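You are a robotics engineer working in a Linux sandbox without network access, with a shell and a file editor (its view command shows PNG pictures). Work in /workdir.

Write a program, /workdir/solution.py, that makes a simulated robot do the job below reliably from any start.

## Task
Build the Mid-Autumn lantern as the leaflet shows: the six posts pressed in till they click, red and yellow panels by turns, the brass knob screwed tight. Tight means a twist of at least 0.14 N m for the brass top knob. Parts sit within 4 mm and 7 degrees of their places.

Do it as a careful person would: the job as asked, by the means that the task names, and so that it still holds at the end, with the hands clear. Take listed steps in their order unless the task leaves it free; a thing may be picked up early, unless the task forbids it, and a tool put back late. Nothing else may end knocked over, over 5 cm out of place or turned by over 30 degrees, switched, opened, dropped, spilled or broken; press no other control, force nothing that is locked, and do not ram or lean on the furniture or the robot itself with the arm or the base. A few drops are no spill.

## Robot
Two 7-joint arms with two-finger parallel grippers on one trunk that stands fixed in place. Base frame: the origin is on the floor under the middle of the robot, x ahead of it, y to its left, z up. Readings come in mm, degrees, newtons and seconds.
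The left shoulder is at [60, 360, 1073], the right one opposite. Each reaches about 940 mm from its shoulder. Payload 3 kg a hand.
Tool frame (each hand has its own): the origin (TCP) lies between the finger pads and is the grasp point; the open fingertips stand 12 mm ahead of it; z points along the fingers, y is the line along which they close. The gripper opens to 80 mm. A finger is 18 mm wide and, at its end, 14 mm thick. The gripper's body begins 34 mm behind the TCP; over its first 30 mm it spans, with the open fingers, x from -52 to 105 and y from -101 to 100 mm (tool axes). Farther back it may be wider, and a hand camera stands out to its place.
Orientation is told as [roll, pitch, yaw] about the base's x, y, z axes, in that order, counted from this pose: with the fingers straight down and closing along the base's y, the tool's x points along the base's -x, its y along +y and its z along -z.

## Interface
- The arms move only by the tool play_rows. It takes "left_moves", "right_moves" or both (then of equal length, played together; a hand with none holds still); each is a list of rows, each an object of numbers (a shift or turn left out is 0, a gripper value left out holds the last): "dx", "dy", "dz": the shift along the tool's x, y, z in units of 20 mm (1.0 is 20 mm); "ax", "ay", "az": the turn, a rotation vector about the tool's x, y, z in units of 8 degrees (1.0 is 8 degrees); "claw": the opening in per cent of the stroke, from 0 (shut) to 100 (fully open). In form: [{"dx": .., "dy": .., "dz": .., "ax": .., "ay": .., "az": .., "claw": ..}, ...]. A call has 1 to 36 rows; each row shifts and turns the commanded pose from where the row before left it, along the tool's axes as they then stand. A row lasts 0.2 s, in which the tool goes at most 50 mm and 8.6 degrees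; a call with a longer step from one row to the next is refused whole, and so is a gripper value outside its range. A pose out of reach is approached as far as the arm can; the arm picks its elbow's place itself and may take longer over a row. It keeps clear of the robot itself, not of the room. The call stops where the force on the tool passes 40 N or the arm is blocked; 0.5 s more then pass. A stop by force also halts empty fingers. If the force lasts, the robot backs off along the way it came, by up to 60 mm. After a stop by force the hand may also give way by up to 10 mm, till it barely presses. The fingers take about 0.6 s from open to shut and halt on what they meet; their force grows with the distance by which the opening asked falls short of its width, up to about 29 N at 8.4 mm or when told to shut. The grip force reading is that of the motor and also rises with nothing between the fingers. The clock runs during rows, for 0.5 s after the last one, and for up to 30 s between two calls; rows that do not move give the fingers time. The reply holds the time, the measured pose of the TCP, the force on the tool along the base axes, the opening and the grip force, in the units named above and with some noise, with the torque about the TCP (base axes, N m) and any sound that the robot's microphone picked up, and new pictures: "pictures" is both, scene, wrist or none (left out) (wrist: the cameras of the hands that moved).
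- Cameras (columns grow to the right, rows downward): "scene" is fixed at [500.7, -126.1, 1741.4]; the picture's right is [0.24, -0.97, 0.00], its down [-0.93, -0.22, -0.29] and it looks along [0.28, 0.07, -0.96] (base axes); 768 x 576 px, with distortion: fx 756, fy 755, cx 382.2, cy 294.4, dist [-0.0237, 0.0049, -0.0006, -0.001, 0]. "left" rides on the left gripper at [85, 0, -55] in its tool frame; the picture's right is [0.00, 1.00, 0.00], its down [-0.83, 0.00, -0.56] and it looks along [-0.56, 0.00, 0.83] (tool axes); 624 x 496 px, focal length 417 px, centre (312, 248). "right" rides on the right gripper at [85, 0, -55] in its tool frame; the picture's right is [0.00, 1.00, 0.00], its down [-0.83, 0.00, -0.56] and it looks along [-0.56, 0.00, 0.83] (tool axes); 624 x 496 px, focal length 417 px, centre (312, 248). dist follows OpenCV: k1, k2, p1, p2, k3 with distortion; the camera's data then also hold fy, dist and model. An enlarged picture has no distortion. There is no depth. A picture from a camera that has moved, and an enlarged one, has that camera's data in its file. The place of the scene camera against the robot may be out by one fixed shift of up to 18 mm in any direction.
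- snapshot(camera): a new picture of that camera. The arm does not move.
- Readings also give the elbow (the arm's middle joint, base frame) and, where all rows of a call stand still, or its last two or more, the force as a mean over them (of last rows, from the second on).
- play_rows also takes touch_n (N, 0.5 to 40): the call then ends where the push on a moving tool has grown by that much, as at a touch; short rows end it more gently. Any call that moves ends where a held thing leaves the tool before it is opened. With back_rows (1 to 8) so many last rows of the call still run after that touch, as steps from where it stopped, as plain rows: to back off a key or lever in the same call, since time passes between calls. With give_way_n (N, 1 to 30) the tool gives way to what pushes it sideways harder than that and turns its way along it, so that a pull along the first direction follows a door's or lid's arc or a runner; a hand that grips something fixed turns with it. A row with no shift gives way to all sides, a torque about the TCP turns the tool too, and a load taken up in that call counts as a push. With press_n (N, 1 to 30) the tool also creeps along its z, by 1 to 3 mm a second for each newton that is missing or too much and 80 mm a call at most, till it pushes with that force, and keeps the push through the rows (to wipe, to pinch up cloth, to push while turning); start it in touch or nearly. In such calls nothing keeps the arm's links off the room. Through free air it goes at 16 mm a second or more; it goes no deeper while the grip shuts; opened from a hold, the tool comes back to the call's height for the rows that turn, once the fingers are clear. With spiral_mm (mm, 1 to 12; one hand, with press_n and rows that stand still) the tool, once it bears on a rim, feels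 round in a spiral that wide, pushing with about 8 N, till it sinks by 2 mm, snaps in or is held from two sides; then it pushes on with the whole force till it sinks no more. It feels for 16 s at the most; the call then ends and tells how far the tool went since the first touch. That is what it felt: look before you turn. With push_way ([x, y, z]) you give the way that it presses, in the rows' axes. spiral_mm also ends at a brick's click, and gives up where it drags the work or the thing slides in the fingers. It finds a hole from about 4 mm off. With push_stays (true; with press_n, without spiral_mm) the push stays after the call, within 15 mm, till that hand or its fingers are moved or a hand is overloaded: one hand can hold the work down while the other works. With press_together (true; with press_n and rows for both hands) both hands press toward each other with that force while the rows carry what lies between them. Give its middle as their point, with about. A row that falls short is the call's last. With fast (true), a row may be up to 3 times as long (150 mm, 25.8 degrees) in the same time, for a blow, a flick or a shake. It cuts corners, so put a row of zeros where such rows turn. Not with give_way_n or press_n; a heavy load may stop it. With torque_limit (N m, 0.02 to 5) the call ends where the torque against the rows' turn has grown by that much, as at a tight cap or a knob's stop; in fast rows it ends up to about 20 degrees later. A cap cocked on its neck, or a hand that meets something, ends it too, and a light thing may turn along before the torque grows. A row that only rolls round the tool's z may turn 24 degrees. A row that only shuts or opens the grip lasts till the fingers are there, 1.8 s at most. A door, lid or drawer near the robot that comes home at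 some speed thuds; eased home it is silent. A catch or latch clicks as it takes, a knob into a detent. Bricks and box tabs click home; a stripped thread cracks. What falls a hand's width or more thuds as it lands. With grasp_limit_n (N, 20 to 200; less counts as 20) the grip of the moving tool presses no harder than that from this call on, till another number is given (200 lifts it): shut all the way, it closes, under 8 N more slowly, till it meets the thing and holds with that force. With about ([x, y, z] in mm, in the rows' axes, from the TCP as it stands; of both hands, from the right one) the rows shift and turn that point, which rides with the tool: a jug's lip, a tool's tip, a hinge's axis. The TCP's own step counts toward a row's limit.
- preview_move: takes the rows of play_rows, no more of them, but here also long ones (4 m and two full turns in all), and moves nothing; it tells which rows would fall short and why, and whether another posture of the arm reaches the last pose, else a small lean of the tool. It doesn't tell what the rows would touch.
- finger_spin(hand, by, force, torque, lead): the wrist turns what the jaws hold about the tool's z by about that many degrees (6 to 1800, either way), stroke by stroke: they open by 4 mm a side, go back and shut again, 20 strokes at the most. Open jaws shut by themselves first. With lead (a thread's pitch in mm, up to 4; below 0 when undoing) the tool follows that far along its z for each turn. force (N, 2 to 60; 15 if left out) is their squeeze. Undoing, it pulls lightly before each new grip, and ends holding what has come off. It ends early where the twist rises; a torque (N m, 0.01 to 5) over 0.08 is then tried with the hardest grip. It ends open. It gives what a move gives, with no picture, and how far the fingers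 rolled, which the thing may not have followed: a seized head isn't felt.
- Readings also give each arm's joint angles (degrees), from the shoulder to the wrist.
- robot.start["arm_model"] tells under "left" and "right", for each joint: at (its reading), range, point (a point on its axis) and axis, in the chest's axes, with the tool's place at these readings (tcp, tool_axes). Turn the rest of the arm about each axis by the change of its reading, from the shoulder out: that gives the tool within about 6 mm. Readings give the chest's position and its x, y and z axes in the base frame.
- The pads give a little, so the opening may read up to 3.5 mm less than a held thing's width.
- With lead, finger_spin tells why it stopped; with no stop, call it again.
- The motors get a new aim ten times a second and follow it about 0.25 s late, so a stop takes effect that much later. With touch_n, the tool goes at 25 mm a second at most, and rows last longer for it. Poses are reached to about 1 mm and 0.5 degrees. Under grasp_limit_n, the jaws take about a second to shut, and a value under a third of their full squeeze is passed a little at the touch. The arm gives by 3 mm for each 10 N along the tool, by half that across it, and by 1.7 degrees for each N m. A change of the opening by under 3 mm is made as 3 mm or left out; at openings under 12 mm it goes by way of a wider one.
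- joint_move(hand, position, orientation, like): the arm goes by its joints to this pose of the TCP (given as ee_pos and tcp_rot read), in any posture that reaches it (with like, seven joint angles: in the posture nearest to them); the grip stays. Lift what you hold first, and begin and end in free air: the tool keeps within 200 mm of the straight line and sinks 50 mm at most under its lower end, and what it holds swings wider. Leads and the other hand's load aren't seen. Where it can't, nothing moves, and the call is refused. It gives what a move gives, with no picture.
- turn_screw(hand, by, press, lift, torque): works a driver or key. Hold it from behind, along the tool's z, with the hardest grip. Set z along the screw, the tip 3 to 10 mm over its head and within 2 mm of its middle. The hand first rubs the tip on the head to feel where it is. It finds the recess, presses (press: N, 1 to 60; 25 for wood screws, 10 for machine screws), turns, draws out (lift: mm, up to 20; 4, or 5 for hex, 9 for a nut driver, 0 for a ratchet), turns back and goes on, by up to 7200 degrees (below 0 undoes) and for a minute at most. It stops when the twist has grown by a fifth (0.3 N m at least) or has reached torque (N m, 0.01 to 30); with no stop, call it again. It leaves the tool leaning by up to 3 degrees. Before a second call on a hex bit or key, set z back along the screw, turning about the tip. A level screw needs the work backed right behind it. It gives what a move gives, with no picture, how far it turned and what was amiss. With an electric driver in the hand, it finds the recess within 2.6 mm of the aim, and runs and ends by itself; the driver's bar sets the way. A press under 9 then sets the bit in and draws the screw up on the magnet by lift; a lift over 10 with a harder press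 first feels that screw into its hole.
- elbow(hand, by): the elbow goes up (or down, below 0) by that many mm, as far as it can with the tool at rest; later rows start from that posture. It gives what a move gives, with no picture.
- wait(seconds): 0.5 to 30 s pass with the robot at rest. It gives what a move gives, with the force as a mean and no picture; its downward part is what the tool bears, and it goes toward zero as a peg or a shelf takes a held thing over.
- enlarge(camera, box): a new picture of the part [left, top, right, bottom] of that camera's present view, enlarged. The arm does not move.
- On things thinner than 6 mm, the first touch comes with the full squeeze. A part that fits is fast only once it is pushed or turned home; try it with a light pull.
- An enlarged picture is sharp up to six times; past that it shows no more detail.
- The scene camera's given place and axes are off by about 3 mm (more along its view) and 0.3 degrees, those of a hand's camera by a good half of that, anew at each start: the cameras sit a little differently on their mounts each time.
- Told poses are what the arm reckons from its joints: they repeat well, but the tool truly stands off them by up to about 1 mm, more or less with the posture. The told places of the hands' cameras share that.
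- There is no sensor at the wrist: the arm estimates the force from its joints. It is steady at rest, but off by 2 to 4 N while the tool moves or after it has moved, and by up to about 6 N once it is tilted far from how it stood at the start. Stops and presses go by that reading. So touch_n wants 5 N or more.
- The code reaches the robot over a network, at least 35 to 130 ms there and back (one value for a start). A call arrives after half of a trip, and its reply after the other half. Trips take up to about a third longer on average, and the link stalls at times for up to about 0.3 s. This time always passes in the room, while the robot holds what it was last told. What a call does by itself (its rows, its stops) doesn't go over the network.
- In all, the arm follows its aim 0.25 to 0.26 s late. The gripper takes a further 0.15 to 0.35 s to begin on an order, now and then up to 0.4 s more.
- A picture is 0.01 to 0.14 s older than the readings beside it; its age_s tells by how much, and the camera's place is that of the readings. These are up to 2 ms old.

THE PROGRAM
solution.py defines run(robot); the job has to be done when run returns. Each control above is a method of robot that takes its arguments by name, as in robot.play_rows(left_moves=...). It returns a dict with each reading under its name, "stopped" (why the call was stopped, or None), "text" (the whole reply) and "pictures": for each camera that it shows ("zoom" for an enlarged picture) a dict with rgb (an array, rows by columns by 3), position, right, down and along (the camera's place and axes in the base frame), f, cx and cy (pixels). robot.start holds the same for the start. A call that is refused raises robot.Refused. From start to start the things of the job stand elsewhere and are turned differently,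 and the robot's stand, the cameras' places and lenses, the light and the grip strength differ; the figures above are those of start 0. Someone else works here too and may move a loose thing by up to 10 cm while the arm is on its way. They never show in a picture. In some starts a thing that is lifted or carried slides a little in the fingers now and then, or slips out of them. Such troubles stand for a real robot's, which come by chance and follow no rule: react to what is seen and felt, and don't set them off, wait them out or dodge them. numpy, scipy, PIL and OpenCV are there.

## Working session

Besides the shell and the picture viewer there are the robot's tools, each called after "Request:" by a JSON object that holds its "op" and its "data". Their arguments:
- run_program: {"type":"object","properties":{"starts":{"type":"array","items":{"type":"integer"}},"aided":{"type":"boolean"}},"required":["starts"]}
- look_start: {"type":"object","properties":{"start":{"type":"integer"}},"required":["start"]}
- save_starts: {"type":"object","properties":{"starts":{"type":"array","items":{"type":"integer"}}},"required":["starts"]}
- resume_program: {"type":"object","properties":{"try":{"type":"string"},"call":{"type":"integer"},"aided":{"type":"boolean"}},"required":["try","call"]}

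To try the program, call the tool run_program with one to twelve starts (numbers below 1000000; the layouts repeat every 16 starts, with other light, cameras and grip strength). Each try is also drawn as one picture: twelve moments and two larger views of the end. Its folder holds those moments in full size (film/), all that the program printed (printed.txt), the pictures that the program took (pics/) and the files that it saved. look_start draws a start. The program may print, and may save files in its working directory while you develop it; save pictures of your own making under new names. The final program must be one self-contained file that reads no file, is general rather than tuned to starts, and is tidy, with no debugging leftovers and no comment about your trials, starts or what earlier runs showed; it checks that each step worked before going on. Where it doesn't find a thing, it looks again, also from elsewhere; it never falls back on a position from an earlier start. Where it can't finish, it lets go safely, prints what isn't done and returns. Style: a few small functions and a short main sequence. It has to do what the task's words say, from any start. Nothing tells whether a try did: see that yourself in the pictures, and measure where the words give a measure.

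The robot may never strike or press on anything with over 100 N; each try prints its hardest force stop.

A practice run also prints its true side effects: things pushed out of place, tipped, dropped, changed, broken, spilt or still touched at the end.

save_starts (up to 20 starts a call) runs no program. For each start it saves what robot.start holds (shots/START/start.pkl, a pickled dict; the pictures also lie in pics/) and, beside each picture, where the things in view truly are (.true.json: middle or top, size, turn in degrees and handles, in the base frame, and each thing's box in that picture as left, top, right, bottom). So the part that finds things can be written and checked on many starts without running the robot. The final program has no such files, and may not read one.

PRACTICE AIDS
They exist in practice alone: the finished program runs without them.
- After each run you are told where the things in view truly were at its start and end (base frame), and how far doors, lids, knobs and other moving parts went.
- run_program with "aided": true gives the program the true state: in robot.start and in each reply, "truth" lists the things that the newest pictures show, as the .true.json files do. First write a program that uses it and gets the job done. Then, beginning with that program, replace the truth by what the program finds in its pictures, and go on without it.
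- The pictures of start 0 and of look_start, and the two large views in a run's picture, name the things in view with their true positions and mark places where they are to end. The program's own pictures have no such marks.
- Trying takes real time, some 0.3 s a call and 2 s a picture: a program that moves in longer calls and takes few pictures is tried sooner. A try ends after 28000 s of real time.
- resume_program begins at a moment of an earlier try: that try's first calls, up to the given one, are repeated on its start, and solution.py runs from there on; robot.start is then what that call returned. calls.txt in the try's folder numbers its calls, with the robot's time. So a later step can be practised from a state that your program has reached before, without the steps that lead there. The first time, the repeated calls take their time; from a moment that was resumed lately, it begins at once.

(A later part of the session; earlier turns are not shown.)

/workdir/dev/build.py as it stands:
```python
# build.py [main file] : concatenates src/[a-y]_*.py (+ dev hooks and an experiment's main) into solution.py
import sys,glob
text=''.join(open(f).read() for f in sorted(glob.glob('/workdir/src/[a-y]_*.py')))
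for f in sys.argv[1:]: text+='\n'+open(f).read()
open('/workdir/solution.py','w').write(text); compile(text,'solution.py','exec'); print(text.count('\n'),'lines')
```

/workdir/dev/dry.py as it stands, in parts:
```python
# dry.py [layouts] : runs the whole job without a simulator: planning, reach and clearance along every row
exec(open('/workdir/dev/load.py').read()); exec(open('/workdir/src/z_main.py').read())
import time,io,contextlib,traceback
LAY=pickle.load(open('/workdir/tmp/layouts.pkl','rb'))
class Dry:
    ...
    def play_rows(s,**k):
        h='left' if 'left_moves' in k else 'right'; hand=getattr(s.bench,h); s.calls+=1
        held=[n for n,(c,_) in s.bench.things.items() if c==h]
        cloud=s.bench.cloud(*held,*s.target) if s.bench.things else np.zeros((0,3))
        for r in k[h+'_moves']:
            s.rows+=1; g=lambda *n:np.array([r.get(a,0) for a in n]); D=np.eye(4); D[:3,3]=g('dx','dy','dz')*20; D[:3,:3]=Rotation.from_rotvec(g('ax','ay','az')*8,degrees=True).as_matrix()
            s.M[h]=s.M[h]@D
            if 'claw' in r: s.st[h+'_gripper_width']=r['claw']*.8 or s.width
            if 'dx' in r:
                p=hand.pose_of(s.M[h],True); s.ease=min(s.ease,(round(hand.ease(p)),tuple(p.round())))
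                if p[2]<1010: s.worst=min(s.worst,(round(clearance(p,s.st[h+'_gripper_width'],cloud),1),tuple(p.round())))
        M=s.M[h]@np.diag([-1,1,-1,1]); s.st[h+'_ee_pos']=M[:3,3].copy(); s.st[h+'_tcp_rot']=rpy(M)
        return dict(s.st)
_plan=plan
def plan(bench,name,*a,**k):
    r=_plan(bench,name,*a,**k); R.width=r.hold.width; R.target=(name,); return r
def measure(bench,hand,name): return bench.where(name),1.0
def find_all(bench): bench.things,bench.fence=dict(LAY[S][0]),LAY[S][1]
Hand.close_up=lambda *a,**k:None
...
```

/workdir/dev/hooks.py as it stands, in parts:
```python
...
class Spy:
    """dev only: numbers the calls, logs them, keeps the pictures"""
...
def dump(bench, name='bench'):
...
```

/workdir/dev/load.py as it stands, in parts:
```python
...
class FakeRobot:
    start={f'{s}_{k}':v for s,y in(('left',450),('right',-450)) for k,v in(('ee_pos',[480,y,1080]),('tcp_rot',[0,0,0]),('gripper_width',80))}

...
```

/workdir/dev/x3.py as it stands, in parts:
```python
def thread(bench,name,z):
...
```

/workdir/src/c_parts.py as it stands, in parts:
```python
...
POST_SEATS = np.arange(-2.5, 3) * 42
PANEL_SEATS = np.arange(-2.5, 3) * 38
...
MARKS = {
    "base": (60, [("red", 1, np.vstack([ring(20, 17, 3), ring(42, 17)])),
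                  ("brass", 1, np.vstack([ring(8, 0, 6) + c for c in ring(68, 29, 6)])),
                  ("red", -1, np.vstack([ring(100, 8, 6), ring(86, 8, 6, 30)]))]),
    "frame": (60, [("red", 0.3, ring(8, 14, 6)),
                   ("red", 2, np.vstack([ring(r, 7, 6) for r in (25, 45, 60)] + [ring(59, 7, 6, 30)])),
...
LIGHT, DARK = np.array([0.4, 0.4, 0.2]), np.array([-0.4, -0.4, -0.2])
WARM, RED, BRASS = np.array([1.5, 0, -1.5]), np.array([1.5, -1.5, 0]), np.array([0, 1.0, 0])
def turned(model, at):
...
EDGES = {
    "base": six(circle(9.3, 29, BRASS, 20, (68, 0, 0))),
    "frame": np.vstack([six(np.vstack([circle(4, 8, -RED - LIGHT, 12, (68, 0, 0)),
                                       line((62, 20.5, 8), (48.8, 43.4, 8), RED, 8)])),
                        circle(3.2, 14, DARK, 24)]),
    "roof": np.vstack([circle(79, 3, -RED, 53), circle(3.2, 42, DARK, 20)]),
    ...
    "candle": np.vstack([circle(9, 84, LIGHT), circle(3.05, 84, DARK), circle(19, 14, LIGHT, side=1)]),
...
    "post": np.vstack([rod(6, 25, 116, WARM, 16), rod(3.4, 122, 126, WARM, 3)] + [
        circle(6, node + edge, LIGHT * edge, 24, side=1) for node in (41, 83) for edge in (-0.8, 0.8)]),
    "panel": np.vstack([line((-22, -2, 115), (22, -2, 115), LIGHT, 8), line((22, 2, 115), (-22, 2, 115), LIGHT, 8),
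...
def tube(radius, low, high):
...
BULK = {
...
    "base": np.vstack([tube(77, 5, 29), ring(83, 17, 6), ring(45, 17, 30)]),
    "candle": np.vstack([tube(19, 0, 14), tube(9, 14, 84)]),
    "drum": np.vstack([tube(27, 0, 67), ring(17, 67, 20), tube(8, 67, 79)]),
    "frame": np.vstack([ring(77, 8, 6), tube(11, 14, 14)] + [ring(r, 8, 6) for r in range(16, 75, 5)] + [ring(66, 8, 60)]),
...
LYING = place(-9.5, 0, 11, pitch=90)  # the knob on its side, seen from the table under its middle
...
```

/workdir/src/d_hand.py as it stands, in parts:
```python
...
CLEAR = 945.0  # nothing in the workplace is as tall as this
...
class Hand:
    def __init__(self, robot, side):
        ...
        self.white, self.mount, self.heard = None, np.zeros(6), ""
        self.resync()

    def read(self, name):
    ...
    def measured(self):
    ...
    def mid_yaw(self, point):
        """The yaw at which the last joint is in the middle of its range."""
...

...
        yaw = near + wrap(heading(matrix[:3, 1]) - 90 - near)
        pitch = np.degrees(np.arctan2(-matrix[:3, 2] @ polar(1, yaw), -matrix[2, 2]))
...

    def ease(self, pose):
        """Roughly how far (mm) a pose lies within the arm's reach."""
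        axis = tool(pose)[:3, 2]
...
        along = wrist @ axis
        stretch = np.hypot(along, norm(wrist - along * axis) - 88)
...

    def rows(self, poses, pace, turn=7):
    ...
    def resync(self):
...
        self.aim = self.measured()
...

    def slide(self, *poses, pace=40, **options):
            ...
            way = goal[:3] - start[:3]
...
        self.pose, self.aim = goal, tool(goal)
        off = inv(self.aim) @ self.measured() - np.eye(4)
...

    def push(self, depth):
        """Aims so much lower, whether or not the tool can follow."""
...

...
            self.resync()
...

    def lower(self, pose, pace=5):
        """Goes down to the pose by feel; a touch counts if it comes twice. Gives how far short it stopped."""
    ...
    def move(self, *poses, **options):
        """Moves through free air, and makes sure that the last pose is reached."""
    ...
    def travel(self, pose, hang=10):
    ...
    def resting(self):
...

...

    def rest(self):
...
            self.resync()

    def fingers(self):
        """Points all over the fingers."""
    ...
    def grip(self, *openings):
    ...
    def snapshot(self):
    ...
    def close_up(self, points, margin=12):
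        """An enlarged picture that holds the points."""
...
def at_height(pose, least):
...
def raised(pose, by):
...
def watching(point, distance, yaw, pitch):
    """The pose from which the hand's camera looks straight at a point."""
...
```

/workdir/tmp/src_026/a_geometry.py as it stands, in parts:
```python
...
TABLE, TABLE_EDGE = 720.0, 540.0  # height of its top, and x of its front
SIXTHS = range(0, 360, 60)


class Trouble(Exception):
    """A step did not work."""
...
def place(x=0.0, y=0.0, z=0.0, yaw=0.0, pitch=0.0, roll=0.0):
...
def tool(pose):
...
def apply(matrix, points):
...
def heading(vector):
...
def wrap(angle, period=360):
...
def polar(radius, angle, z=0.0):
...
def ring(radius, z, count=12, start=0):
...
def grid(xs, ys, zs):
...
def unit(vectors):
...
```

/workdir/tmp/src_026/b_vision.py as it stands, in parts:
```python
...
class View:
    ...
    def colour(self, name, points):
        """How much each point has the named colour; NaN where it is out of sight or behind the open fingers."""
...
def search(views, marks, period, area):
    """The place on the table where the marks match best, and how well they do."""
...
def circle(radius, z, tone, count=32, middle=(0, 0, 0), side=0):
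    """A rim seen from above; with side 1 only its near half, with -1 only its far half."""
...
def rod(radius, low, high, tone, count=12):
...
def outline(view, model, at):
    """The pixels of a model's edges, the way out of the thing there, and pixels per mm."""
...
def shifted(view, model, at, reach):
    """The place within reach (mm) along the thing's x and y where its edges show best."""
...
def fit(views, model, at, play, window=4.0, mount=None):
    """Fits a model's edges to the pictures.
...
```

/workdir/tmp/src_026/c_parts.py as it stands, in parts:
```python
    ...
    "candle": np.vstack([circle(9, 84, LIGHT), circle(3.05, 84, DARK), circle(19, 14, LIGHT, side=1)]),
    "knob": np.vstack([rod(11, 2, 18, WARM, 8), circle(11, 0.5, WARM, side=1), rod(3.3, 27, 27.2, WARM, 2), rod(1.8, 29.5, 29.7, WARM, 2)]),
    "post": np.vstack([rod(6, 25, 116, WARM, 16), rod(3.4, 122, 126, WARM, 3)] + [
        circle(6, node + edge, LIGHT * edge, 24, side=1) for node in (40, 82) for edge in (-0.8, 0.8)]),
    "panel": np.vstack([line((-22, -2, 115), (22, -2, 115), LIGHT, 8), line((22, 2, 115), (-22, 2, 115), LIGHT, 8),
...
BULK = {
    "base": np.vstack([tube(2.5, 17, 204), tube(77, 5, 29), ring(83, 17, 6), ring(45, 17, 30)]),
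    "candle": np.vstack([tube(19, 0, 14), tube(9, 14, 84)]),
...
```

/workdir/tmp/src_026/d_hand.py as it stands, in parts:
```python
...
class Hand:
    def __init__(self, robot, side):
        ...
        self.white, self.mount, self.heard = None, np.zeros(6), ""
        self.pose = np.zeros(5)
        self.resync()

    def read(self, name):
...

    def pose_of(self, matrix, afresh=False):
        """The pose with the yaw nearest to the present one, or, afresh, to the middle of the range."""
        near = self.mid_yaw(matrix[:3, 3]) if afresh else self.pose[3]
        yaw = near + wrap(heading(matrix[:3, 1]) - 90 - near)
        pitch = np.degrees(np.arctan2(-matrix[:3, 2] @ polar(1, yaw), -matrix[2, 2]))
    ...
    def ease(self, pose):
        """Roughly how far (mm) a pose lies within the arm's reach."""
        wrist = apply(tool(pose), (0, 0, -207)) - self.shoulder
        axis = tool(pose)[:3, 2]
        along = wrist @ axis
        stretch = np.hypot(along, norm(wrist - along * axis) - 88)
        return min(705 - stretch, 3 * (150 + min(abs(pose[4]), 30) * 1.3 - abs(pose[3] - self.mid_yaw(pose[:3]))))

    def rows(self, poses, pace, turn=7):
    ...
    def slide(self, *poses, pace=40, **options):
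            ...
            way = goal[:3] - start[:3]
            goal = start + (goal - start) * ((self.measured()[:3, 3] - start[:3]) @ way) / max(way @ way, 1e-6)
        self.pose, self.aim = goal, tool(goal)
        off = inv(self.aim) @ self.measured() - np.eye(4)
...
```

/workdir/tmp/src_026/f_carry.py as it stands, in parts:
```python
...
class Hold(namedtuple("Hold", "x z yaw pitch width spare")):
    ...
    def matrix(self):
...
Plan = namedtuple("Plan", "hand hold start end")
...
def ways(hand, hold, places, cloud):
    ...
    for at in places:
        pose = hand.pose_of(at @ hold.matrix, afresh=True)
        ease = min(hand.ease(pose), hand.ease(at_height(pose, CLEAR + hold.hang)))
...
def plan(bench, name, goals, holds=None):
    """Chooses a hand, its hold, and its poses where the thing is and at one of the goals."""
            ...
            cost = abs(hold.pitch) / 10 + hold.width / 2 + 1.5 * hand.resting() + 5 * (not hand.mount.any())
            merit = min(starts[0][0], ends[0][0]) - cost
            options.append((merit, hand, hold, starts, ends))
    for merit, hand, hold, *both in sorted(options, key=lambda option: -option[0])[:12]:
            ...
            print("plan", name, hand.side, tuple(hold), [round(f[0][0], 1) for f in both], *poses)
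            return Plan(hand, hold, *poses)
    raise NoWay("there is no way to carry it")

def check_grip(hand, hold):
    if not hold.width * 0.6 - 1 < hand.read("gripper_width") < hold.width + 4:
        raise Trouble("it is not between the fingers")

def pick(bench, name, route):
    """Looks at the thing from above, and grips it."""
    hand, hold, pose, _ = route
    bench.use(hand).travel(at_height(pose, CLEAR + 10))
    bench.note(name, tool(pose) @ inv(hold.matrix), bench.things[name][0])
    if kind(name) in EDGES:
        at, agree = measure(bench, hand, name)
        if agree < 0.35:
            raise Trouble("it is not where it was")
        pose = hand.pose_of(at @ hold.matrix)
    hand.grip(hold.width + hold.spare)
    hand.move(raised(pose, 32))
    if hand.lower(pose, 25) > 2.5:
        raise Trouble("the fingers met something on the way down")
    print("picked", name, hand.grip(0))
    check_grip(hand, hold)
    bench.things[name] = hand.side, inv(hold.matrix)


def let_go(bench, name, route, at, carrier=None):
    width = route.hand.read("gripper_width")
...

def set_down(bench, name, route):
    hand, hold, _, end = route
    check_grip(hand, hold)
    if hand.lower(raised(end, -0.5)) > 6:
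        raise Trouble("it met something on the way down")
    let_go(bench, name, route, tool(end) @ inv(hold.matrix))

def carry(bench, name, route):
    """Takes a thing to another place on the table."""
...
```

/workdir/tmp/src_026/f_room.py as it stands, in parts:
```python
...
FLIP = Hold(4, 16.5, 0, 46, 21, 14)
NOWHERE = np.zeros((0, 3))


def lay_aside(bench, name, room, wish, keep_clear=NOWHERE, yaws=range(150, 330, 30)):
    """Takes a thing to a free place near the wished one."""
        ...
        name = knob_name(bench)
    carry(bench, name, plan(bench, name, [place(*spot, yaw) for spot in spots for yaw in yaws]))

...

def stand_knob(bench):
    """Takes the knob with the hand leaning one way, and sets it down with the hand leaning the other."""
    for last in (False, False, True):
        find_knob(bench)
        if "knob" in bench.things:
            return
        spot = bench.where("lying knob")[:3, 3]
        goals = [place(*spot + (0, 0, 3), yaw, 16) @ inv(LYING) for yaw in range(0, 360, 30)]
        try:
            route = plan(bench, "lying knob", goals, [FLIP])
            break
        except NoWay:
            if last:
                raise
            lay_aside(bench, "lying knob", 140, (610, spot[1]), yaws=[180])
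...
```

```bash
cd /workdir && cp -r src tmp/src_026 && python - <<'E'
import re
def sub(f,a,b):
    s=open('src/'+f).read(); assert s.count(a)==1,(f,a,s.count(a)); open('src/'+f,'w').write(s.replace(a,b))
# ---- parts
f='c_parts.py'
sub(f,'''    "knob": np.vstack([rod(11, 2, 18, WARM, 8), circle(11, 0.5, WARM, side=1), rod(3.3, 27, 27.2, WARM, 2), rod(1.8, 29.5, 29.7, WARM, 2)]),
''','''    "rod": np.vstack([rod(2.5, 197, 203, -WARM, 8), circle(2.2, 203.5, -WARM, 24, side=-1)]),
    "knob": np.vstack([circle(11, 18, WARM), circle(11, 0.3, WARM, 24, side=1), circle(1, 32, LIGHT, 12)]),
    "held knob": np.vstack([circle(11, 0.3, RED, 48, side=1), circle(1, 32, WARM, 12, side=-1)]
                           + [rod(radius, z, z + 0.1, WARM, 1) for radius, z in ((4, 26), (3, 28), (2, 30))]),
''')
sub(f,'for node in (40, 82)','for node in (41, 83)')
sub(f,'''    "base": np.vstack([tube(2.5, 17, 204), tube(77, 5, 29),''','''    "rod": tube(2.5, 17, 204),
    "base": np.vstack([tube(77, 5, 29),''')
# ---- hand
f='d_hand.py'
sub(f,'''        wrist = apply(tool(pose), (0, 0, -207)) - self.shoulder
        axis = tool(pose)[:3, 2]
        along = wrist @ axis
        stretch = np.hypot(along, norm(wrist - along * axis) - 88)
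        return min(705 - stretch, 3 * (150 + min(abs(pose[4]), 30) * 1.3 - abs(pose[3] - self.mid_yaw(pose[:3]))))
''','''        axis = tool(pose)[:3, 2]
        wrist = pose[:3] - 207 * axis - self.shoulder
        along = wrist @ axis
        stretch = np.hypot(along, norm(wrist - along * axis) - 88)
        twist = abs(pose[3] - self.mid_yaw(pose[:3])) - 1.3 * min(abs(pose[4]), 30)
        bend = 1.1 * np.degrees(np.arcsin(axis[:2] @ unit(wrist[:2]))) - 0.1 * norm(wrist[:2]) - 0.12 * wrist[2]
        return min(705 - stretch, 3 * (150 - twist), 3 * (13 - bend))
''')
sub(f,'''        self.aim = self.measured()
        self.pose = self.pose_of(self.aim)
''','''        """Takes the measured pose as the aim; the joints tell which whole turn its yaw is in."""
        *_, fifth, sixth, last = self.read("joint angles")
        self.aim = self.measured()
        self.pose = self.pose_of(self.aim, self.mid_yaw(self.aim[:3, 3])
                                 + self.sign * (last + 45 + fifth * np.cos(np.radians(sixth))))
''')
sub(f,'''    def pose_of(self, matrix, afresh=False):
        """The pose with the yaw nearest to the present one, or, afresh, to the middle of the range."""
        near = self.mid_yaw(matrix[:3, 3]) if afresh else self.pose[3]
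''','''    def pose_of(self, matrix, near=None):
        """The pose with the yaw nearest to the given, or else the present one."""
        near = self.pose[3] if near is None else near
''')
sub(f,'''        self.pose = np.zeros(5)
        self.resync()
''','''        self.resync()
''')
sub(f,'''            goal = start + (goal - start) * ((self.measured()[:3, 3] - start[:3]) @ way) / max(way @ way, 1e-6)
''','''            share = (self.measured()[:3, 3] - start[:3]) @ way / max(way @ way, 1e-6)
            goal = start + (goal - start) * np.clip(share, 0, 1)
''')
sub(f,'''    def lower(self''','''    def roll(self, angle):
        """Turns the upright tool about its own axis, clockwise from above."""
        count = int(np.ceil(abs(angle) / 24))
        if self.play([{"az": angle / count / 8} for _ in range(count)] + [{}] * 2):
            self.resync()
            raise Trouble(f"the {self.side} hand was stopped while turning")
        self.aim = self.aim @ place(yaw=angle)
        self.pose = self.pose_of(self.aim, self.pose[3] - angle)

    def lower(self''')
sub(f,'''    def rest(self):
        self.travel([480, 450 * self.sign, 1080, 0, 0])
''','''    def contorted(self):
        first, _, third, _, fifth, *_ = np.abs(self.read("joint angles"))
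        return max(first, third, fifth - 45) > 80

    def rest(self):
        """Goes aside, and straightens the arm out if it has wound itself up."""
        pose = [480, 450 * self.sign, 1080, 0, 0]
        self.travel(pose)
        if self.contorted():
            self.state = self.robot.joint_move(hand=self.side, position=pose[:3], orientation=[0, 0, 0],
                                               like=[0, -10, 0, 135, 0, 55, -10])
            self.resync()
''')
E
cat > /tmp/e.py <<'E'


# ---------------------------------------------------------------- the workplace

WHOLE_TABLE = (545, 900), (-540, 500)
ON_TABLE = 5, 5, 0, 0, 0, 3  # how far a thing may be off, along and about its x, y, z
IN_HAND = 1.5, 1, 3, 0.5, 4, 0.5
SLIPS = (0, 0), (6, 0), (13, 0), (21, 0), (5, -3), (10, -6)  # ways to slide and swing in the fingers
SEEN = 0.3  # a thing is there if this share of its edges agrees


def kind(name):
    return name.rstrip("0123456789 ")


class Bench:
    """The hands, and each thing with its place on what carries it: the table, a hand or another thing."""

    def __init__(self, robot):
        self.left, self.right = self.hands = Hand(robot, "left"), Hand(robot, "right")
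        self.things, self.fence, self.surveys, self.holds_tried = {}, NOWHERE, 0, []

    def origin(self, carrier):
        if carrier is None:
            return np.eye(4)
        return getattr(self, carrier).measured() if carrier in ("left", "right") else self.where(carrier)

    def where(self, name):
        carrier, at = self.things[name]
        return self.origin(carrier) @ at

    def note(self, name, at, carrier=None):
        self.things[name] = carrier, inv(self.origin(carrier)) @ at

    def carried_by(self, carrier):
        return [name for name in self.things if self.things[name][0] == carrier]

    def cloud(self, *without):
        """Points all over the things, but for the named ones and what they carry."""
        names = [name for name, (carrier, _) in self.things.items() if name not in without and carrier not in without]
        return np.vstack([self.fence] + [apply(self.where(name), BULK[kind(name)]) for name in names])

    def use(self, hand):
        """Gets the other hand out of the way, and this one into a good posture."""
        other = self.left if hand is self.right else self.right
        if not other.resting():
            other.rest()
        if hand.contorted() and not self.carried_by(hand.side):
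            hand.rest()
        return hand

    def overview(self, hand, y):
        self.use(hand).travel([600, y, 1085, 0, 10])
        hand.grip(80)
        return hand.snapshot()

    def survey(self):
        """Pictures of the whole workplace, from other points each time."""
        aside = (0, 35, -35)[self.surveys % 3]
        self.surveys += 1
        return [self.overview(hand, y + aside) for hand, y in
                ((self.right, -330), (self.right, -90), (self.left, 50), (self.left, 290))]


def unhidden(model, at, eye, cloud):
    """The edges that no point of the cloud hides from the eye."""
    sight, cloud = apply(at, model[:, :3]) - eye, cloud - eye
    along = unit(sight) @ cloud.T
    hides = ((cloud ** 2).sum(1) - along ** 2 < 10) & (along < norm(sight, axis=1)[:, None] - 8)
    return model[~hides.any(1)]


def measure(bench, hand, name):
    """Fits a thing in a close-up from where the hand stands, and notes its place if the fit is good.

    Gives the share of its edges that agree, or None if too few of them can be seen from there.
    """
    carrier, at = bench.things[name][0], bench.where(name)
    held = carrier == hand.side
    model = EDGES.get("held " * held + kind(name), EDGES[kind(name)])
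    view = hand.close_up(apply(at, model[:, :3]), 9 + 6 * held + model[:, 6].max())
    others = np.vstack([apply(bench.where(other), BULK[kind(other)]) for other in bench.things if other != name] + [hand.fingers()])
    pivot = place(*apply(inv(at), hand.measured()[:3, 3]) * held)
    play = np.array(IN_HAND if held else ON_TABLE) * (1, 1, 1, *[name not in ("drum", "knob")] * 3)  # their lean does not show
    best, agree = at, None
    for slide, swing in SLIPS if held else SLIPS[:1]:
        guess, edges_seen = at @ pivot @ place(z=-slide, pitch=swing), turned(model, inv(pivot))
        edges_seen = unhidden(edges_seen, guess, view.eye, others)
        edges_seen = edges_seen[outline(view, edges_seen, guess)[2] > 0]
        if len(edges_seen) >= 15:
            found, share = fit([view], edges_seen, shifted(view, edges_seen, guess, 5 if held else 9), play, 3)
            if agree is None or share > agree + 0.06:
                best, agree = found @ inv(pivot), share
    print("   measured", name, agree and round(agree, 2), (inv(at) @ best)[:3, 3])
    if agree and agree > (0.6 if held else 0.4):
        bench.note(name, best, carrier)
    return agree


def confirm(bench, hand, name, least=SEEN):
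    agree = measure(bench, hand, name)
    if agree is not None and agree < least:
        raise Trouble(f"the {kind(name)} is not where it should be")


def find(bench, views, name, area):
    period, marks = MARKS[name]
    at, score = search(views, marks, period, area)
    print(name, at[:2, 3], score)
    if score < 0.68:
        raise Trouble(f"the {name} is not to be seen")
    return at


def find_all(bench):
    views = bench.survey()
    bench.things = {"base": (None, find(bench, views, "base", WHOLE_TABLE)), "rod": ("base", place())}
    middle = bench.where("base")[1, 3]
    zone = WHOLE_TABLE[0], (middle - 430, middle + 480)  # other work goes on to either side
    for name in ("frame", "roof", "drum", "candle", "post rack", "panel rack"):
        bench.note(name, find(bench, views, name, zone))
    bench.note("lying knob", max((search([view], MARKS["knob"][1], 1, zone) for view in views), key=lambda r: r[1])[0])
    faces = [apply(bench.where("panel rack"), grid(range(-14, 15, 4), y, range(100, 118, 4))) for y in PANEL_SEATS]
    redness = [np.nanmean([view.colour("red", face) for view in views]) for face in faces]
    for i, seat in enumerate(np.argsort(redness)[::-1]):  # panels 0 to 2 are the red ones
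        bench.things[f"panel {i}"] = "panel rack", place(0, PANEL_SEATS[seat], 12)
        bench.things[f"post {i}"] = "post rack", place(0, POST_SEATS[i], 12)
    cloud = bench.cloud()
    back, right, left = cloud[:, 0].max() + 12, min(cloud[:, 1].min() - 30, middle - 430), max(cloud[:, 1].max() + 30, middle + 450)
    bench.fence = np.vstack([grid(back, np.arange(right, left, 12), np.arange(TABLE, 1000, 12)),
                             grid(np.arange(TABLE_EDGE, back, 12), (right, left), np.arange(TABLE, TABLE + 90, 12))])


def calibrate(bench, hand, name):
    """Finds how the camera sits on the hand, from pictures of a thing taken all round."""
    at, views, mount = bench.where(name), [], np.zeros(6)
    outward = heading(at[:3, 3] - bench.use(hand).shoulder)
    for turn, pitch, distance, aside in ((10, 0, 380, 125), (10, 0, 380, -125), (-160, 30, 360, 125), (-160, 30, 360, -125)):
        yaw = outward + turn * hand.sign
        hand.travel(watching(at[:3, 3] + polar(aside, yaw + 90), distance, yaw, pitch))
        views.append(hand.close_up(apply(at, ring(80, 15))))
    at, _ = fit(views, EDGES[name], at, (9, 9, 0, 0, 0, 4), 7)
    at, agree = fit(views, EDGES[name], at, (3, 3, 0.5, 0, 0, 2), 4, mount)
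    print(hand.side, "mount", mount.round(2), agree, at[:3, 3].round(2), heading(at[:, 0]))
    if agree < 0.4:
        raise Trouble(f"the {name} is not where it should be")
    hand.mount = mount
    bench.note(name, at)


def around(at, reach):
    return [(max(c - reach, low), min(c + reach, high)) for c, (low, high) in zip(at[:2, 3], WHOLE_TABLE)]


def knob_name(bench):
    return "knob" if "knob" in bench.things else "lying knob"


def find_knob(bench):
    """Looks straight down on the knob to see if it stands or which way it points."""
    at = bench.where(knob_name(bench))
    hand = bench.left if at[1, 3] > -120 else bench.right
    bench.use(hand).travel(watching(at[:3, 3], 340, heading(at[:3, 3] - hand.shoulder) + 180 * -hand.sign, 34))
    view = hand.close_up(apply(at, ring(40, 11)))
    found = {name: search([view], *MARKS[form][::-1], around(at, 25))
             for name, form in (("knob", "standing knob"), ("lying knob", "lying knob"))}
    name = max(found, key=lambda name: found[name][1])
    at, score = found[name]
    print(name, at[:2, 3], heading(at[:, 0]), [f[1] for f in found.values()])
    if score < 0.9:
        raise Trouble("the knob is not where it was")
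    del bench.things[knob_name(bench)]
    bench.note(name, at)
E
cp /tmp/e.py src/e_bench.py; grep -h "mount" runs/02[356]*/full.txt runs/023*/printed.txt 2>/dev/null | awk '{for(i=1;i<=NF;i++) if($i ~ /\]$/){print $1,substr($(i+1),1,4); break}}' | sort -k2 | head -8; grep -h "l play_rows.*\[480\.\|r play_rows.*\[480\." runs/026_start41/log.txt | cut -c1-170 | head -6
```

```text
left 0.50
right 0.73
right 0.73
right 0.73
right 0.74
right 0.75
right 0.75
right 0.75
8 r play_rows 12 {} t12.0 [480.0, -450.4, 1079.9] [-0.1, -0.1, 0.2] F[-1.8, -0.7, -0.8] w80.1 g0.0 q[-2.2, -21.2, -9.2, 139.4, -3.9, 61.5, -9.2]   [3.8s]
```

```bash
cd /workdir && python - <<'E'
def sub(f,a,b):
    s=open('src/'+f).read(); assert s.count(a)==1,(f,a,s.count(a)); open('src/'+f,'w').write(s.replace(a,b))
sub('a_geometry.py','SIXTHS = range(0, 360, 60)\n','SIXTHS = range(0, 360, 60)\nNOWHERE = np.zeros((0, 3))\n')
f='d_hand.py'
sub(f,'''        first, _, third, _, fifth, *_ = np.abs(self.read("joint angles"))
        return max(first, third, fifth - 45) > 80
''','''        first, _, third, *_ = np.abs(self.read("joint angles"))
        return max(first, third) > 85
''')
sub(f,'like=[0, -10, 0, 135, 0, 55, -10]','like=[0, -20, 0, 140, 0, 60, 0]')
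sub(f,'''    def roll(self, angle):''','''    def roll(self, angle, pace=24):''')
sub(f,'abs(angle) / 24))','abs(angle) / pace))')
f='e_bench.py'
sub(f,'''        self.things, self.fence, self.surveys, self.holds_tried = {}, NOWHERE, 0, []
''','''        self.things, self.lost, self.fence = {}, {}, NOWHERE
        self.surveys, self.holds_tried, self.last_pick = 0, [], None
''')
sub(f,'''    def carried_by(self''','''    def lose(self, name):
        self.lost[name] = self.where(name)
        del self.things[name]

    def carried_by(self''')
sub(f,'''def find_knob(bench):
    """Looks straight down on the knob to see if it stands or which way it points."""
    at = bench.where(knob_name(bench))
    hand = bench.left if at[1, 3] > -120 else bench.right
    bench.use(hand).travel(watching(at[:3, 3], 340, heading(at[:3, 3] - hand.shoulder) + 180 * -hand.sign, 34))
    view = hand.close_up(apply(at, ring(40, 11)))
''','''def look_down(bench, point):
    """Brings a camera straight over a point of the table, and gives its hand."""
    hand = bench.use(bench.left if point[1] > -120 else bench.right)
    hand.travel(watching(np.r_[point[:2], TABLE], 340, heading(point - hand.shoulder) - 180 * hand.sign, 34))
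    return hand


def find_knob(bench):
    """Looks straight down on the knob to see if it stands or which way it points."""
    at = place(*bench.where(knob_name(bench))[:2, 3], TABLE)
    view = look_down(bench, at[:3, 3]).close_up(apply(at, ring(40, 11)))
''')
f='f_carry.py'
sub(f,'pose = hand.pose_of(at @ hold.matrix, afresh=True)','pose = hand.pose_of(at @ hold.matrix, hand.mid_yaw(at[:3, 3]))')
sub(f,'''            merit = min(starts[0][0], ends[0][0]) - cost
''','''            merit = min(starts[0][0], ends[0][0]) - cost - 1.5 * bench.holds_tried.count(hold)
''')
sub(f,'''            return Plan(hand, hold, *poses)
''','''            bench.holds_tried.append(hold)
            return Plan(hand, hold, *poses)
''')
sub(f,'hold.width * 0.6 - 1 < hand','hold.width * 0.5 - 1.5 < hand')
s=open('src/'+f).read(); a=s.index('def pick('); b=s.index('def let_go(')
open('src/'+f,'w').write(s[:a]+'''def pick(bench, name, route):
    """Looks at the thing from above, and grips it."""
    hand, hold, pose, _ = route
    bench.use(hand).travel(at_height(pose, CLEAR + 10))
    bench.note(name, tool(pose) @ inv(hold.matrix), bench.things[name][0])
    if kind(name) in EDGES and name != "base":  # the hand leans too far to see that one
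        confirm(bench, hand, name)
        pose = hand.pose_of(bench.where(name) @ hold.matrix)
    hand.grip(hold.width + hold.spare)
    hand.move(raised(pose, 32))
    if hand.lower(pose, 25) > 2.5:
        raise Trouble("the fingers met something on the way down")
    off = apply(inv(hand.measured()), pose[:3])
    print("picked", name, hand.grip(0), off)
    check_grip(hand, hold)
    bench.last_pick = route._replace(start=pose), bench.things[name][0]
    bench.things[name] = hand.side, place(off[0], 0, off[2]) @ inv(hold.matrix)


'''+s[b:])
sub(f,'''    if hand.lower(raised(end, -0.5)) > 6:''','''    if hand.lower(raised(end, -0.5)) > 15:''')
sub(f,'''    let_go(bench, name, route, tool(end) @ inv(hold.matrix))''','''    let_go(bench, name, route, tool(end) @ inv(hold.matrix), carrier)''')
sub(f,'def set_down(bench, name, route):','def set_down(bench, name, route, carrier=None):')
f='f_room.py'
sub(f,'NOWHERE = np.zeros((0, 3))\n','')
sub(f,'keep_clear=NOWHERE, yaws=range(150, 330, 30))','keep_clear=NOWHERE)')
sub(f,'for spot in spots for yaw in yaws]','for spot in spots for yaw in (90, 120, 240, 270)]')
s=open('src/'+f).read(); a=s.index('def stand_knob(')
open('src/'+f,'w').write(s[:a]+'''def stand_knob(bench):
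    """Takes the knob with the hand leaning one way, and sets it down with the hand leaning the other."""
    for _ in range(4):
        find_knob(bench)
        if "knob" in bench.things:
            return
        spot = bench.where("lying knob")[:3, 3]
        goals = [place(*spot + (0, 0, 3), yaw, 16) @ inv(LYING) for yaw in range(0, 360, 30)]
        try:
            carry(bench, "lying knob", plan(bench, "lying knob", goals, [FLIP]))
        except NoWay:
            lay_aside(bench, "lying knob", 140, (610, spot[1]))
    raise Trouble("the knob does not stand up")
''')
E
cat > src/g_lantern.py <<'E'


# ---------------------------------------------------------------- the steps of the leaflet

# name: heights above its seat at which it first meets the lantern and at which it is let go,
# and how far short of that it may stop
ENTRIES = {"candle": (187, 25, 3), "drum": (167, 5, 3), "post": (12, 0, 6), "panel": (12, -0.7, 4),
           "frame": (67, 0, 3), "roof": (54, 0, 4), "knob": (12, 6.4, 8)}
NUDGES = (0, 0), (0, 0), (0.9, 0), (-0.9, 0), (0, 0.7), (0, -0.7)


def steer(bench, hand, name, goal, entry):
    """Brings the held thing just over its entry, steering by the measured pose. Gives the pose for the goal."""
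    grasp = bench.things[name][1]
    pose = hand.pose_of(goal @ inv(grasp))
    pose[:3] += (goal - tool(pose) @ grasp)[:3, 3]
    hand.move(np.r_[pose[:2], hand.pose[2], pose[3:]])
    for height in (18, 12, 7, 2.5):
        if hand.lower(raised(pose, entry + height), 25 if height == 18 else 3) > 3:
            break
        error = (goal - bench.where(name))[:2, 3]
        pose[:2] += error * (1 if height == 18 else 0.7)
    print("   steered", error @ goal[:2, :2])
    return pose


def seat_part(bench, name, route, carrier, seat, finish):
    """Lines the held thing up with its seat by eye and lowers it there by feel."""
    hand, hold, _, end = route
    entry, release, slack = ENTRIES[kind(name)]
    hand.heard = ""
    for nudge in NUDGES:
        hand.move(at_height(end, max(890, end[2] - hold.z - release + entry + 30) + hold.z))
        check_grip(hand, hold)
        confirm(bench, hand, name, 0.6)
        confirm(bench, hand, carrier)
        pose = raised(steer(bench, hand, name, bench.where(carrier) @ seat @ place(*nudge), entry), release)
        short = hand.lower(raised(pose, max(entry - 8 - release, 0)), 3)
        if short < 2:
            short = hand.lower(pose, 5 if entry < 100 else 12)
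        else:
            short = hand.measured()[2, 3] - pose[2]
        print("   short", short, hand.read("wrist_force"))
        if short < slack and finish(hand, pose):
            return
    raise Trouble("it does not go into its place")


def put_on(bench, name, seat, carrier, finish):
    """Takes a part and sets it at its seat on the carrier. Gives the hand that did it."""
    release = ENTRIES[kind(name)][1]
    hand, hold, _, end = route = plan(bench, name, [bench.where(carrier) @ seat @ place(z=release)])
    seat = inv(bench.where(carrier)) @ tool(raised(end, -release)) @ inv(hold.matrix)
    pick(bench, name, route)
    hand.move(raised(hand.pose, 25), pace=15)
    hand.travel(at_height(end, CLEAR + hold.hang), hold.hang)
    seat_part(bench, name, route, carrier, seat, finish)
    let_go(bench, name, route, bench.where(carrier) @ seat, carrier)
    return hand


def install(bench, name, seat, finish=lambda hand, pose: True):
    """Puts a part on the base, and looks if it has stayed there."""
    if bench.things[name][0] != "base":
        hand = put_on(bench, name, seat, "base", finish)
        measure(bench, hand, "base")
        confirm(bench, hand, name)
    elif (measure(bench, look_down(bench, bench.where(name)[:3, 3]), name) or 0) < SEEN:
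        bench.lose(name)
        raise Trouble("it has not stayed in its place")


def press_home(hand, _):
    """Presses harder and harder till the post clicks."""
    depth = 0
    while "snap" not in hand.heard and depth < 32 and hand.read("wrist_force")[2] < 31:
        step = 4 if depth else 8
        hand.push(step)
        depth += step
    print("   pressed", depth, hand.read("wrist_force"), hand.heard)
    hand.relax()
    if "snap" not in hand.heard:
        raise Trouble("it did not click")
    return True


def start_thread(hand, pose):
    """Pushes the knob over the rod's tip, turns it back, and then forward into the thread."""
    hand.push(4)
    short = hand.measured()[2, 3] - pose[2]
    hand.relax()
    print("   over the tip", short)
    if short < 2.5:
        hand.roll(hand.pose[3] - hand.mid_yaw(hand.pose[:3]) - 120)
        hand.push(2)
        hand.roll(240)
        hand.relax()
    return short < 2.5


def stroke(hand, start, sweep):
    """Turns the knob, in the end pressing on it so that the lantern stays. Gives the twist (N m) reached."""
    hand.roll(hand.pose[3] - hand.mid_yaw(hand.pose[:3]) - start)
    if hand.grip(0) < 17:
        raise Trouble("the knob is not between the fingers")
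    hand.roll(sweep)
    hand.push(4)
    hand.roll(24, pace=8)
    twist = hand.read("wrist_torque")[2]
    hand.grip(36)
    twist -= hand.read("wrist_torque")[2]
    hand.push(-4)
    print("   stroke", start, sweep, round(twist, 2), hand.read("ee_pos"), hand.heard)
    return twist


def screw_tight(bench, hand):
    """Runs the knob down by long strokes; short ones, gripping it crosswise by turns, make it tight."""
    top = apply(bench.where("rod"), (0, 0, 209))
    pose = np.r_[top, hand.mid_yaw(top) + wrap(hand.pose[3] - hand.mid_yaw(top)), 0]
    hand.travel(at_height(pose, CLEAR + 20))
    hand.grip(36)
    if hand.lower(pose, 25) > 3:
        raise Trouble("the fingers met something on the way down")
    twists = [0]
    for count in range(40):
        long = max(twists[-2:]) < 0.08
        twists.append(stroke(hand, 120, 216) if long else stroke(hand, 90 * (count % 2) - 45, 0))
        if sum(twist >= 0.17 for twist in twists[-6:]) >= 3:
            return
    raise Trouble("the knob does not get tight")


def fit_knob(bench):
    if bench.things[knob_name(bench)][0] != "rod":
        stand_knob(bench)
        hand = put_on(bench, "knob", place(z=192), "rod", start_thread)
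    else:
        hand = look_down(bench, bench.where("rod")[:3, 3])
        if (measure(bench, hand, "knob") or 0) < SEEN:
            bench.lose("knob")
            raise Trouble("it has not stayed in its place")
    screw_tight(bench, hand)
E
cat > src/h_recover.py <<'E'


# ---------------------------------------------------------------- when something has gone wrong

def free_hand(bench, hand):
    """Puts back what the hand still holds, or notes that it is lost, and lifts the hand clear."""
    hand.resync()
    for name in bench.carried_by(hand.side):
        route, carrier = bench.last_pick
        if hand.read("gripper_width") < 1.5:
            bench.lose(name) if name != "base" else bench.note(name, place(*hand.pose[:2], TABLE, heading(bench.where(name)[:, 0])))
        elif name == "base":
            set_down(bench, name, route._replace(end=np.r_[hand.pose[:2], route.start[2], hand.pose[3:]]))
        else:
            hand.travel(raised(route.start, 45), route.hold.hang + 20)
            hand.lower(route.start)
            let_go(bench, name, route, tool(route.start) @ inv(route.hold.matrix), carrier)
    if hand.pose[2] < CLEAR + 20:
        hand.grip(min(hand.read("gripper_width") + 4, 80))
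        hand.move(at_height(hand.pose, CLEAR + 20))


def look_again(bench):
    """Notes the loose things that have been moved, and finds those that were lost."""
    views = bench.survey()
    for name in bench.carried_by(None) + list(bench.lost):
        if kind(name) in ("post", "panel"):
            find_fallen(bench, name)
            continue
        period, marks = MARKS["knob" if "knob" in name else name]
        last = bench.lost[name] if name in bench.lost else bench.where(name)
        still, (at, score) = search(views, marks, period, around(last, 8))[1], search(views, marks, period, around(last, 170))
        print("   again", name, round(still, 2), round(score, 2), at[:2, 3], round(norm((at - last)[:2, 3])))
        if score > 0.75 and (name in bench.lost or score > still + 0.12):
            bench.lost.pop(name, None)
            bench.note(name, at)
    if bench.lost:
        raise Trouble(f"the {' and the '.join(bench.lost)} cannot be found")


def recover(bench):
    for hand in bench.hands:
        free_hand(bench, hand)
    if bench.things:
        look_again(bench)
E
cat > src/z_main.py <<'E'


# ---------------------------------------------------------------- the job

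def steps(bench):
    yield find_all,
    yield calibrate, bench.left, "frame"
    yield install, "candle", place(z=17)
    yield install, "drum", place(z=37)
    yield bring_base_near,
    yield calibrate, bench.right, "base"
    for i, angle in enumerate(SIXTHS):
        yield install, f"post {i}", place(*polar(68, angle, 17)), press_home
    for i, angle in enumerate((30, 150, 270, 90, 210, 330)):
        yield install, f"panel {i}", place(*polar(58.9, angle, 17), angle + 90)
    yield install, "frame", place(z=137)
    yield install, "roof", place(z=150)
    yield fit_knob,
E
python - <<'E'
def sub(f,a,b):
    s=open(f).read(); assert s.count(a)==1,(f,a,s.count(a)); open(f,'w').write(s.replace(a,b))
sub('/workdir/src/d_hand.py','''    def roll(self''','''    def relax(self):
        self.push(self.pose[2] - self.measured()[2, 3])

    def roll(self''')
f='/workdir/dev/dry.py'
sub(f,"def measure(bench,hand,name): return bench.where(name),1.0","def measure(bench,hand,name): return 1.0\ndef screw_tight(bench,hand): pass\n_carry=carry\ndef carry(bench,name,route):\n    _carry(bench,name,route)\n    if route.hold==FLIP: at=bench.where(name)@LYING; del bench.things[name]; bench.note('knob',place(*at[:2,3],720))")
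sub(f,"def find_all(bench): bench.things,bench.fence=dict(LAY[S][0]),LAY[S][1]","def find_all(bench): bench.things,bench.fence=dict(LAY[S][0],rod=('base',place())),LAY[S][1]")
sub(f,"p=hand.pose_of(s.M[h],True)","p=hand.pose_of(s.M[h],hand.mid_yaw(s.M[h][:3,3]))")
sub(f,"        return dict(s.st)\n","        hand.heard='snap'; return dict(s.st)\n")
sub('/workdir/dev/load.py',"('gripper_width',80))","('gripper_width',80),('joint angles',[0]*7))")
E
bash dev/dryall.sh
```

```text
   0 fit_knob  clear 2.0 [[620. 360. 736. -75.  -0.]] ease 45 [[620. 358. 955.  90.   0.]]
0 base [635.  30.] lllllrrrrrrrrrrrrllll rows 2522 calls 357 17 s
1 base [635. -50.] lllllrrrrrrrrrrrrrlll rows 2566 calls 357 13 s
   2 install post 0 clear 1.7 [[ 868. -223.  943.  -20.  -30.]] ease 38 [[ 684.    7. 1056.  -61.  -30.]]
   2 install post 1 clear 1.7 [[ 865. -265.  859.  -20.  -22.]] ease 30 [[ 865. -265. 1056.  -20.  -22.]]
   2 install post 3 clear 1.2 [[ 858. -348.  875.  -20.  -12.]] ease 13 [[ 858. -348. 1056.  -20.  -12.]]
2 base [635. -40.] lllllrrrrrrrrrrrrrlll rows 2471 calls 357 11 s
3 base [ 635. -100.] lllllrrrrrrrrrrrrrlll rows 2462 calls 356 15 s
4 base [635.   0.] lllllrrrrrrrrrrrrllll rows 2615 calls 358 12 s
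5 base [635. -10.] lllllrrrrrrrrrrrrrlll rows 2464 calls 354 16 s
6 base [ 635. -100.] rrllrrrrrrrrrrrrrrlll rows 2383 calls 354 15 s
7 base [ 635. -100.] llllrrrrrrrrrrrrrrlll rows 2498 calls 353 14 s
8 base [635.   0.] lllllrrrrrrrrrrrrllll rows 2568 calls 358 18 s
9 base [635. -40.] lllllrrrrrrrrrrrrrlll rows 2498 calls 355 16 s
10 base [635. -90.] lllllrrrrrrrrrrrrrlll rows 2589 calls 356 16 s
11 base [ 635. -100.] lllllrrrrrrrrrrrrrlll rows 2566 calls 357 18 s
12 base [635.   0.] lllrllrrrrrrrrrrrrrlll rows 2766 calls 370 19 s
13 base [635.  10.] lllllrrrrrrrrrrrrllll rows 2611 calls 360 20 s
   14 install candle clear 5.6 [[ 800. -136.  841. -212.   45.]] ease 7 [[ 800. -136.  841. -212.   45.]]
14 base [ 635. -100.] llllrrrrrrrrrrrrrrllll rows 2535 calls 362 16 s
   15 install post 1 clear 2.3 [[ 859. -347.  859.   18.  -22.]] ease 45 [[668. -13. 955. -60.   0.]]
   15 install post 3 clear 1.9 [[ 854. -263.  843.    4.  -12.]] ease 14 [[ 854. -263. 1056.    4.  -12.]]
15 base [635. -50.] llllrrrrrrrrrrrrrlll rows 2407 calls 345 16 s
```

```bash
cd /workdir && python - <<'E'
def sub(f,a,b):
    s=open(f).read(); assert s.count(a)==1,(f,a,s.count(a)); open(f,'w').write(s.replace(a,b))
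f='src/e_bench.py'
sub(f,'''    """Brings a camera straight over a point of the table, and gives its hand."""''','''    """Brings a camera straight over a point, and gives its hand."""''')
sub(f,'watching(np.r_[point[:2], TABLE], 340,','watching(point, 340,')
f='src/g_lantern.py'
sub(f,'''def install(bench''','''def check_again(bench, name):
    """Looks from elsewhere if a part sits on the lantern."""
    hand = look_down(bench, bench.where(name)[:3, 3] + (0, 60, 30))
    if (measure(bench, hand, name) or 0) < SEEN:
        bench.lose(name)
        raise Trouble("it has not stayed in its place")
    return hand


def install(bench''')
sub(f,'''    if bench.things[name][0] != "base":
        hand = put_on(bench, name, seat, "base", finish)
        measure(bench, hand, "base")
        confirm(bench, hand, name)
    elif (measure(bench, look_down(bench, bench.where(name)[:3, 3]), name) or 0) < SEEN:
        bench.lose(name)
        raise Trouble("it has not stayed in its place")
''','''    if bench.things[name][0] == "base":
        check_again(bench, name)
    else:
        hand = put_on(bench, name, seat, "base", finish)
        measure(bench, hand, "base")
        confirm(bench, hand, name)
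''')
s=open(f).read(); a=s.index('def fit_knob(')
open(f,'w').write(s[:a]+'''def fit_knob(bench):
    if bench.things[knob_name(bench)][0] == "rod":
        hand = check_again(bench, "knob")
    else:
        stand_knob(bench)
        hand = put_on(bench, "knob", place(z=192), "rod", start_thread)
    screw_tight(bench, hand)
''')
E
cat > dev/x10.py <<'E'
def save(bench,i):
    pickle.dump(dict(n=SPY.n, bench={k:v for k,v in bench.__dict__.items() if k not in('left','right','hands')}, hands=[{k:v for k,v in h.__dict__.items() if k not in('robot','state')} for h in bench.hands]), open(f's{i}.pkl','wb'))
class Skip(Exception): pass
if 'find_fallen' not in globals():
  def find_fallen(bench,name):
    save(bench,f'lost{SPY.n}'); p=np.r_[bench.lost[name][:2,3],TABLE]; print('LOST',name,p,'call',SPY.n)
    for d in ((-70,-110,0),(50,-110,0),(50,110,0),(-70,110,0)):
        h=look_down(bench,p+d); h.grip(80); h.snapshot()
    del bench.lost[name]; raise Skip
def job(bench,first=0,last=99):
    import contextlib,sys,traceback
    t0=time.time(); out=sys.stdout
    def say(*a): print(*a); print(*a,file=out)
    with open('full.txt','w',buffering=1) as f, contextlib.redirect_stdout(f):
      try:
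        for i,(step,*args) in enumerate(steps(bench)):
            if not first<=i<=last: continue
            label=' '.join([step.__name__]+[a for a in args if isinstance(a,str)][:1])
            print('==',i,label,'call',SPY.n,'t',max(h.state['time'] for h in bench.hands),'real',round(time.time()-t0)); bench.holds_tried=[]; save(bench,i)
            for attempt in range(6):
                try:
                    if attempt: recover(bench)
                    step(bench,*args); break
                except Trouble as e: say('TROUBLE',label,str(e)[:100],'call',SPY.n); save(bench,f't{SPY.n}')
                except Skip: say('SKIP',label); break
            else: raise SystemExit('gave up')
        for h in bench.hands: free_hand(bench,h); h.rest()
        say('done')
      except SystemExit as e:
        say('STOP',e)
        for c in ('scene','left','right'): SPY.snapshot(camera=c)
      except Exception: say(traceback.format_exc()[-600:])
def run(robot): job(Bench(Spy(robot)))
E
python dev/build.py dev/hooks.py src/z_main.py dev/x10.py; python -m pyflakes solution.py 2>/dev/null | head
```

```text
1239 lines
```

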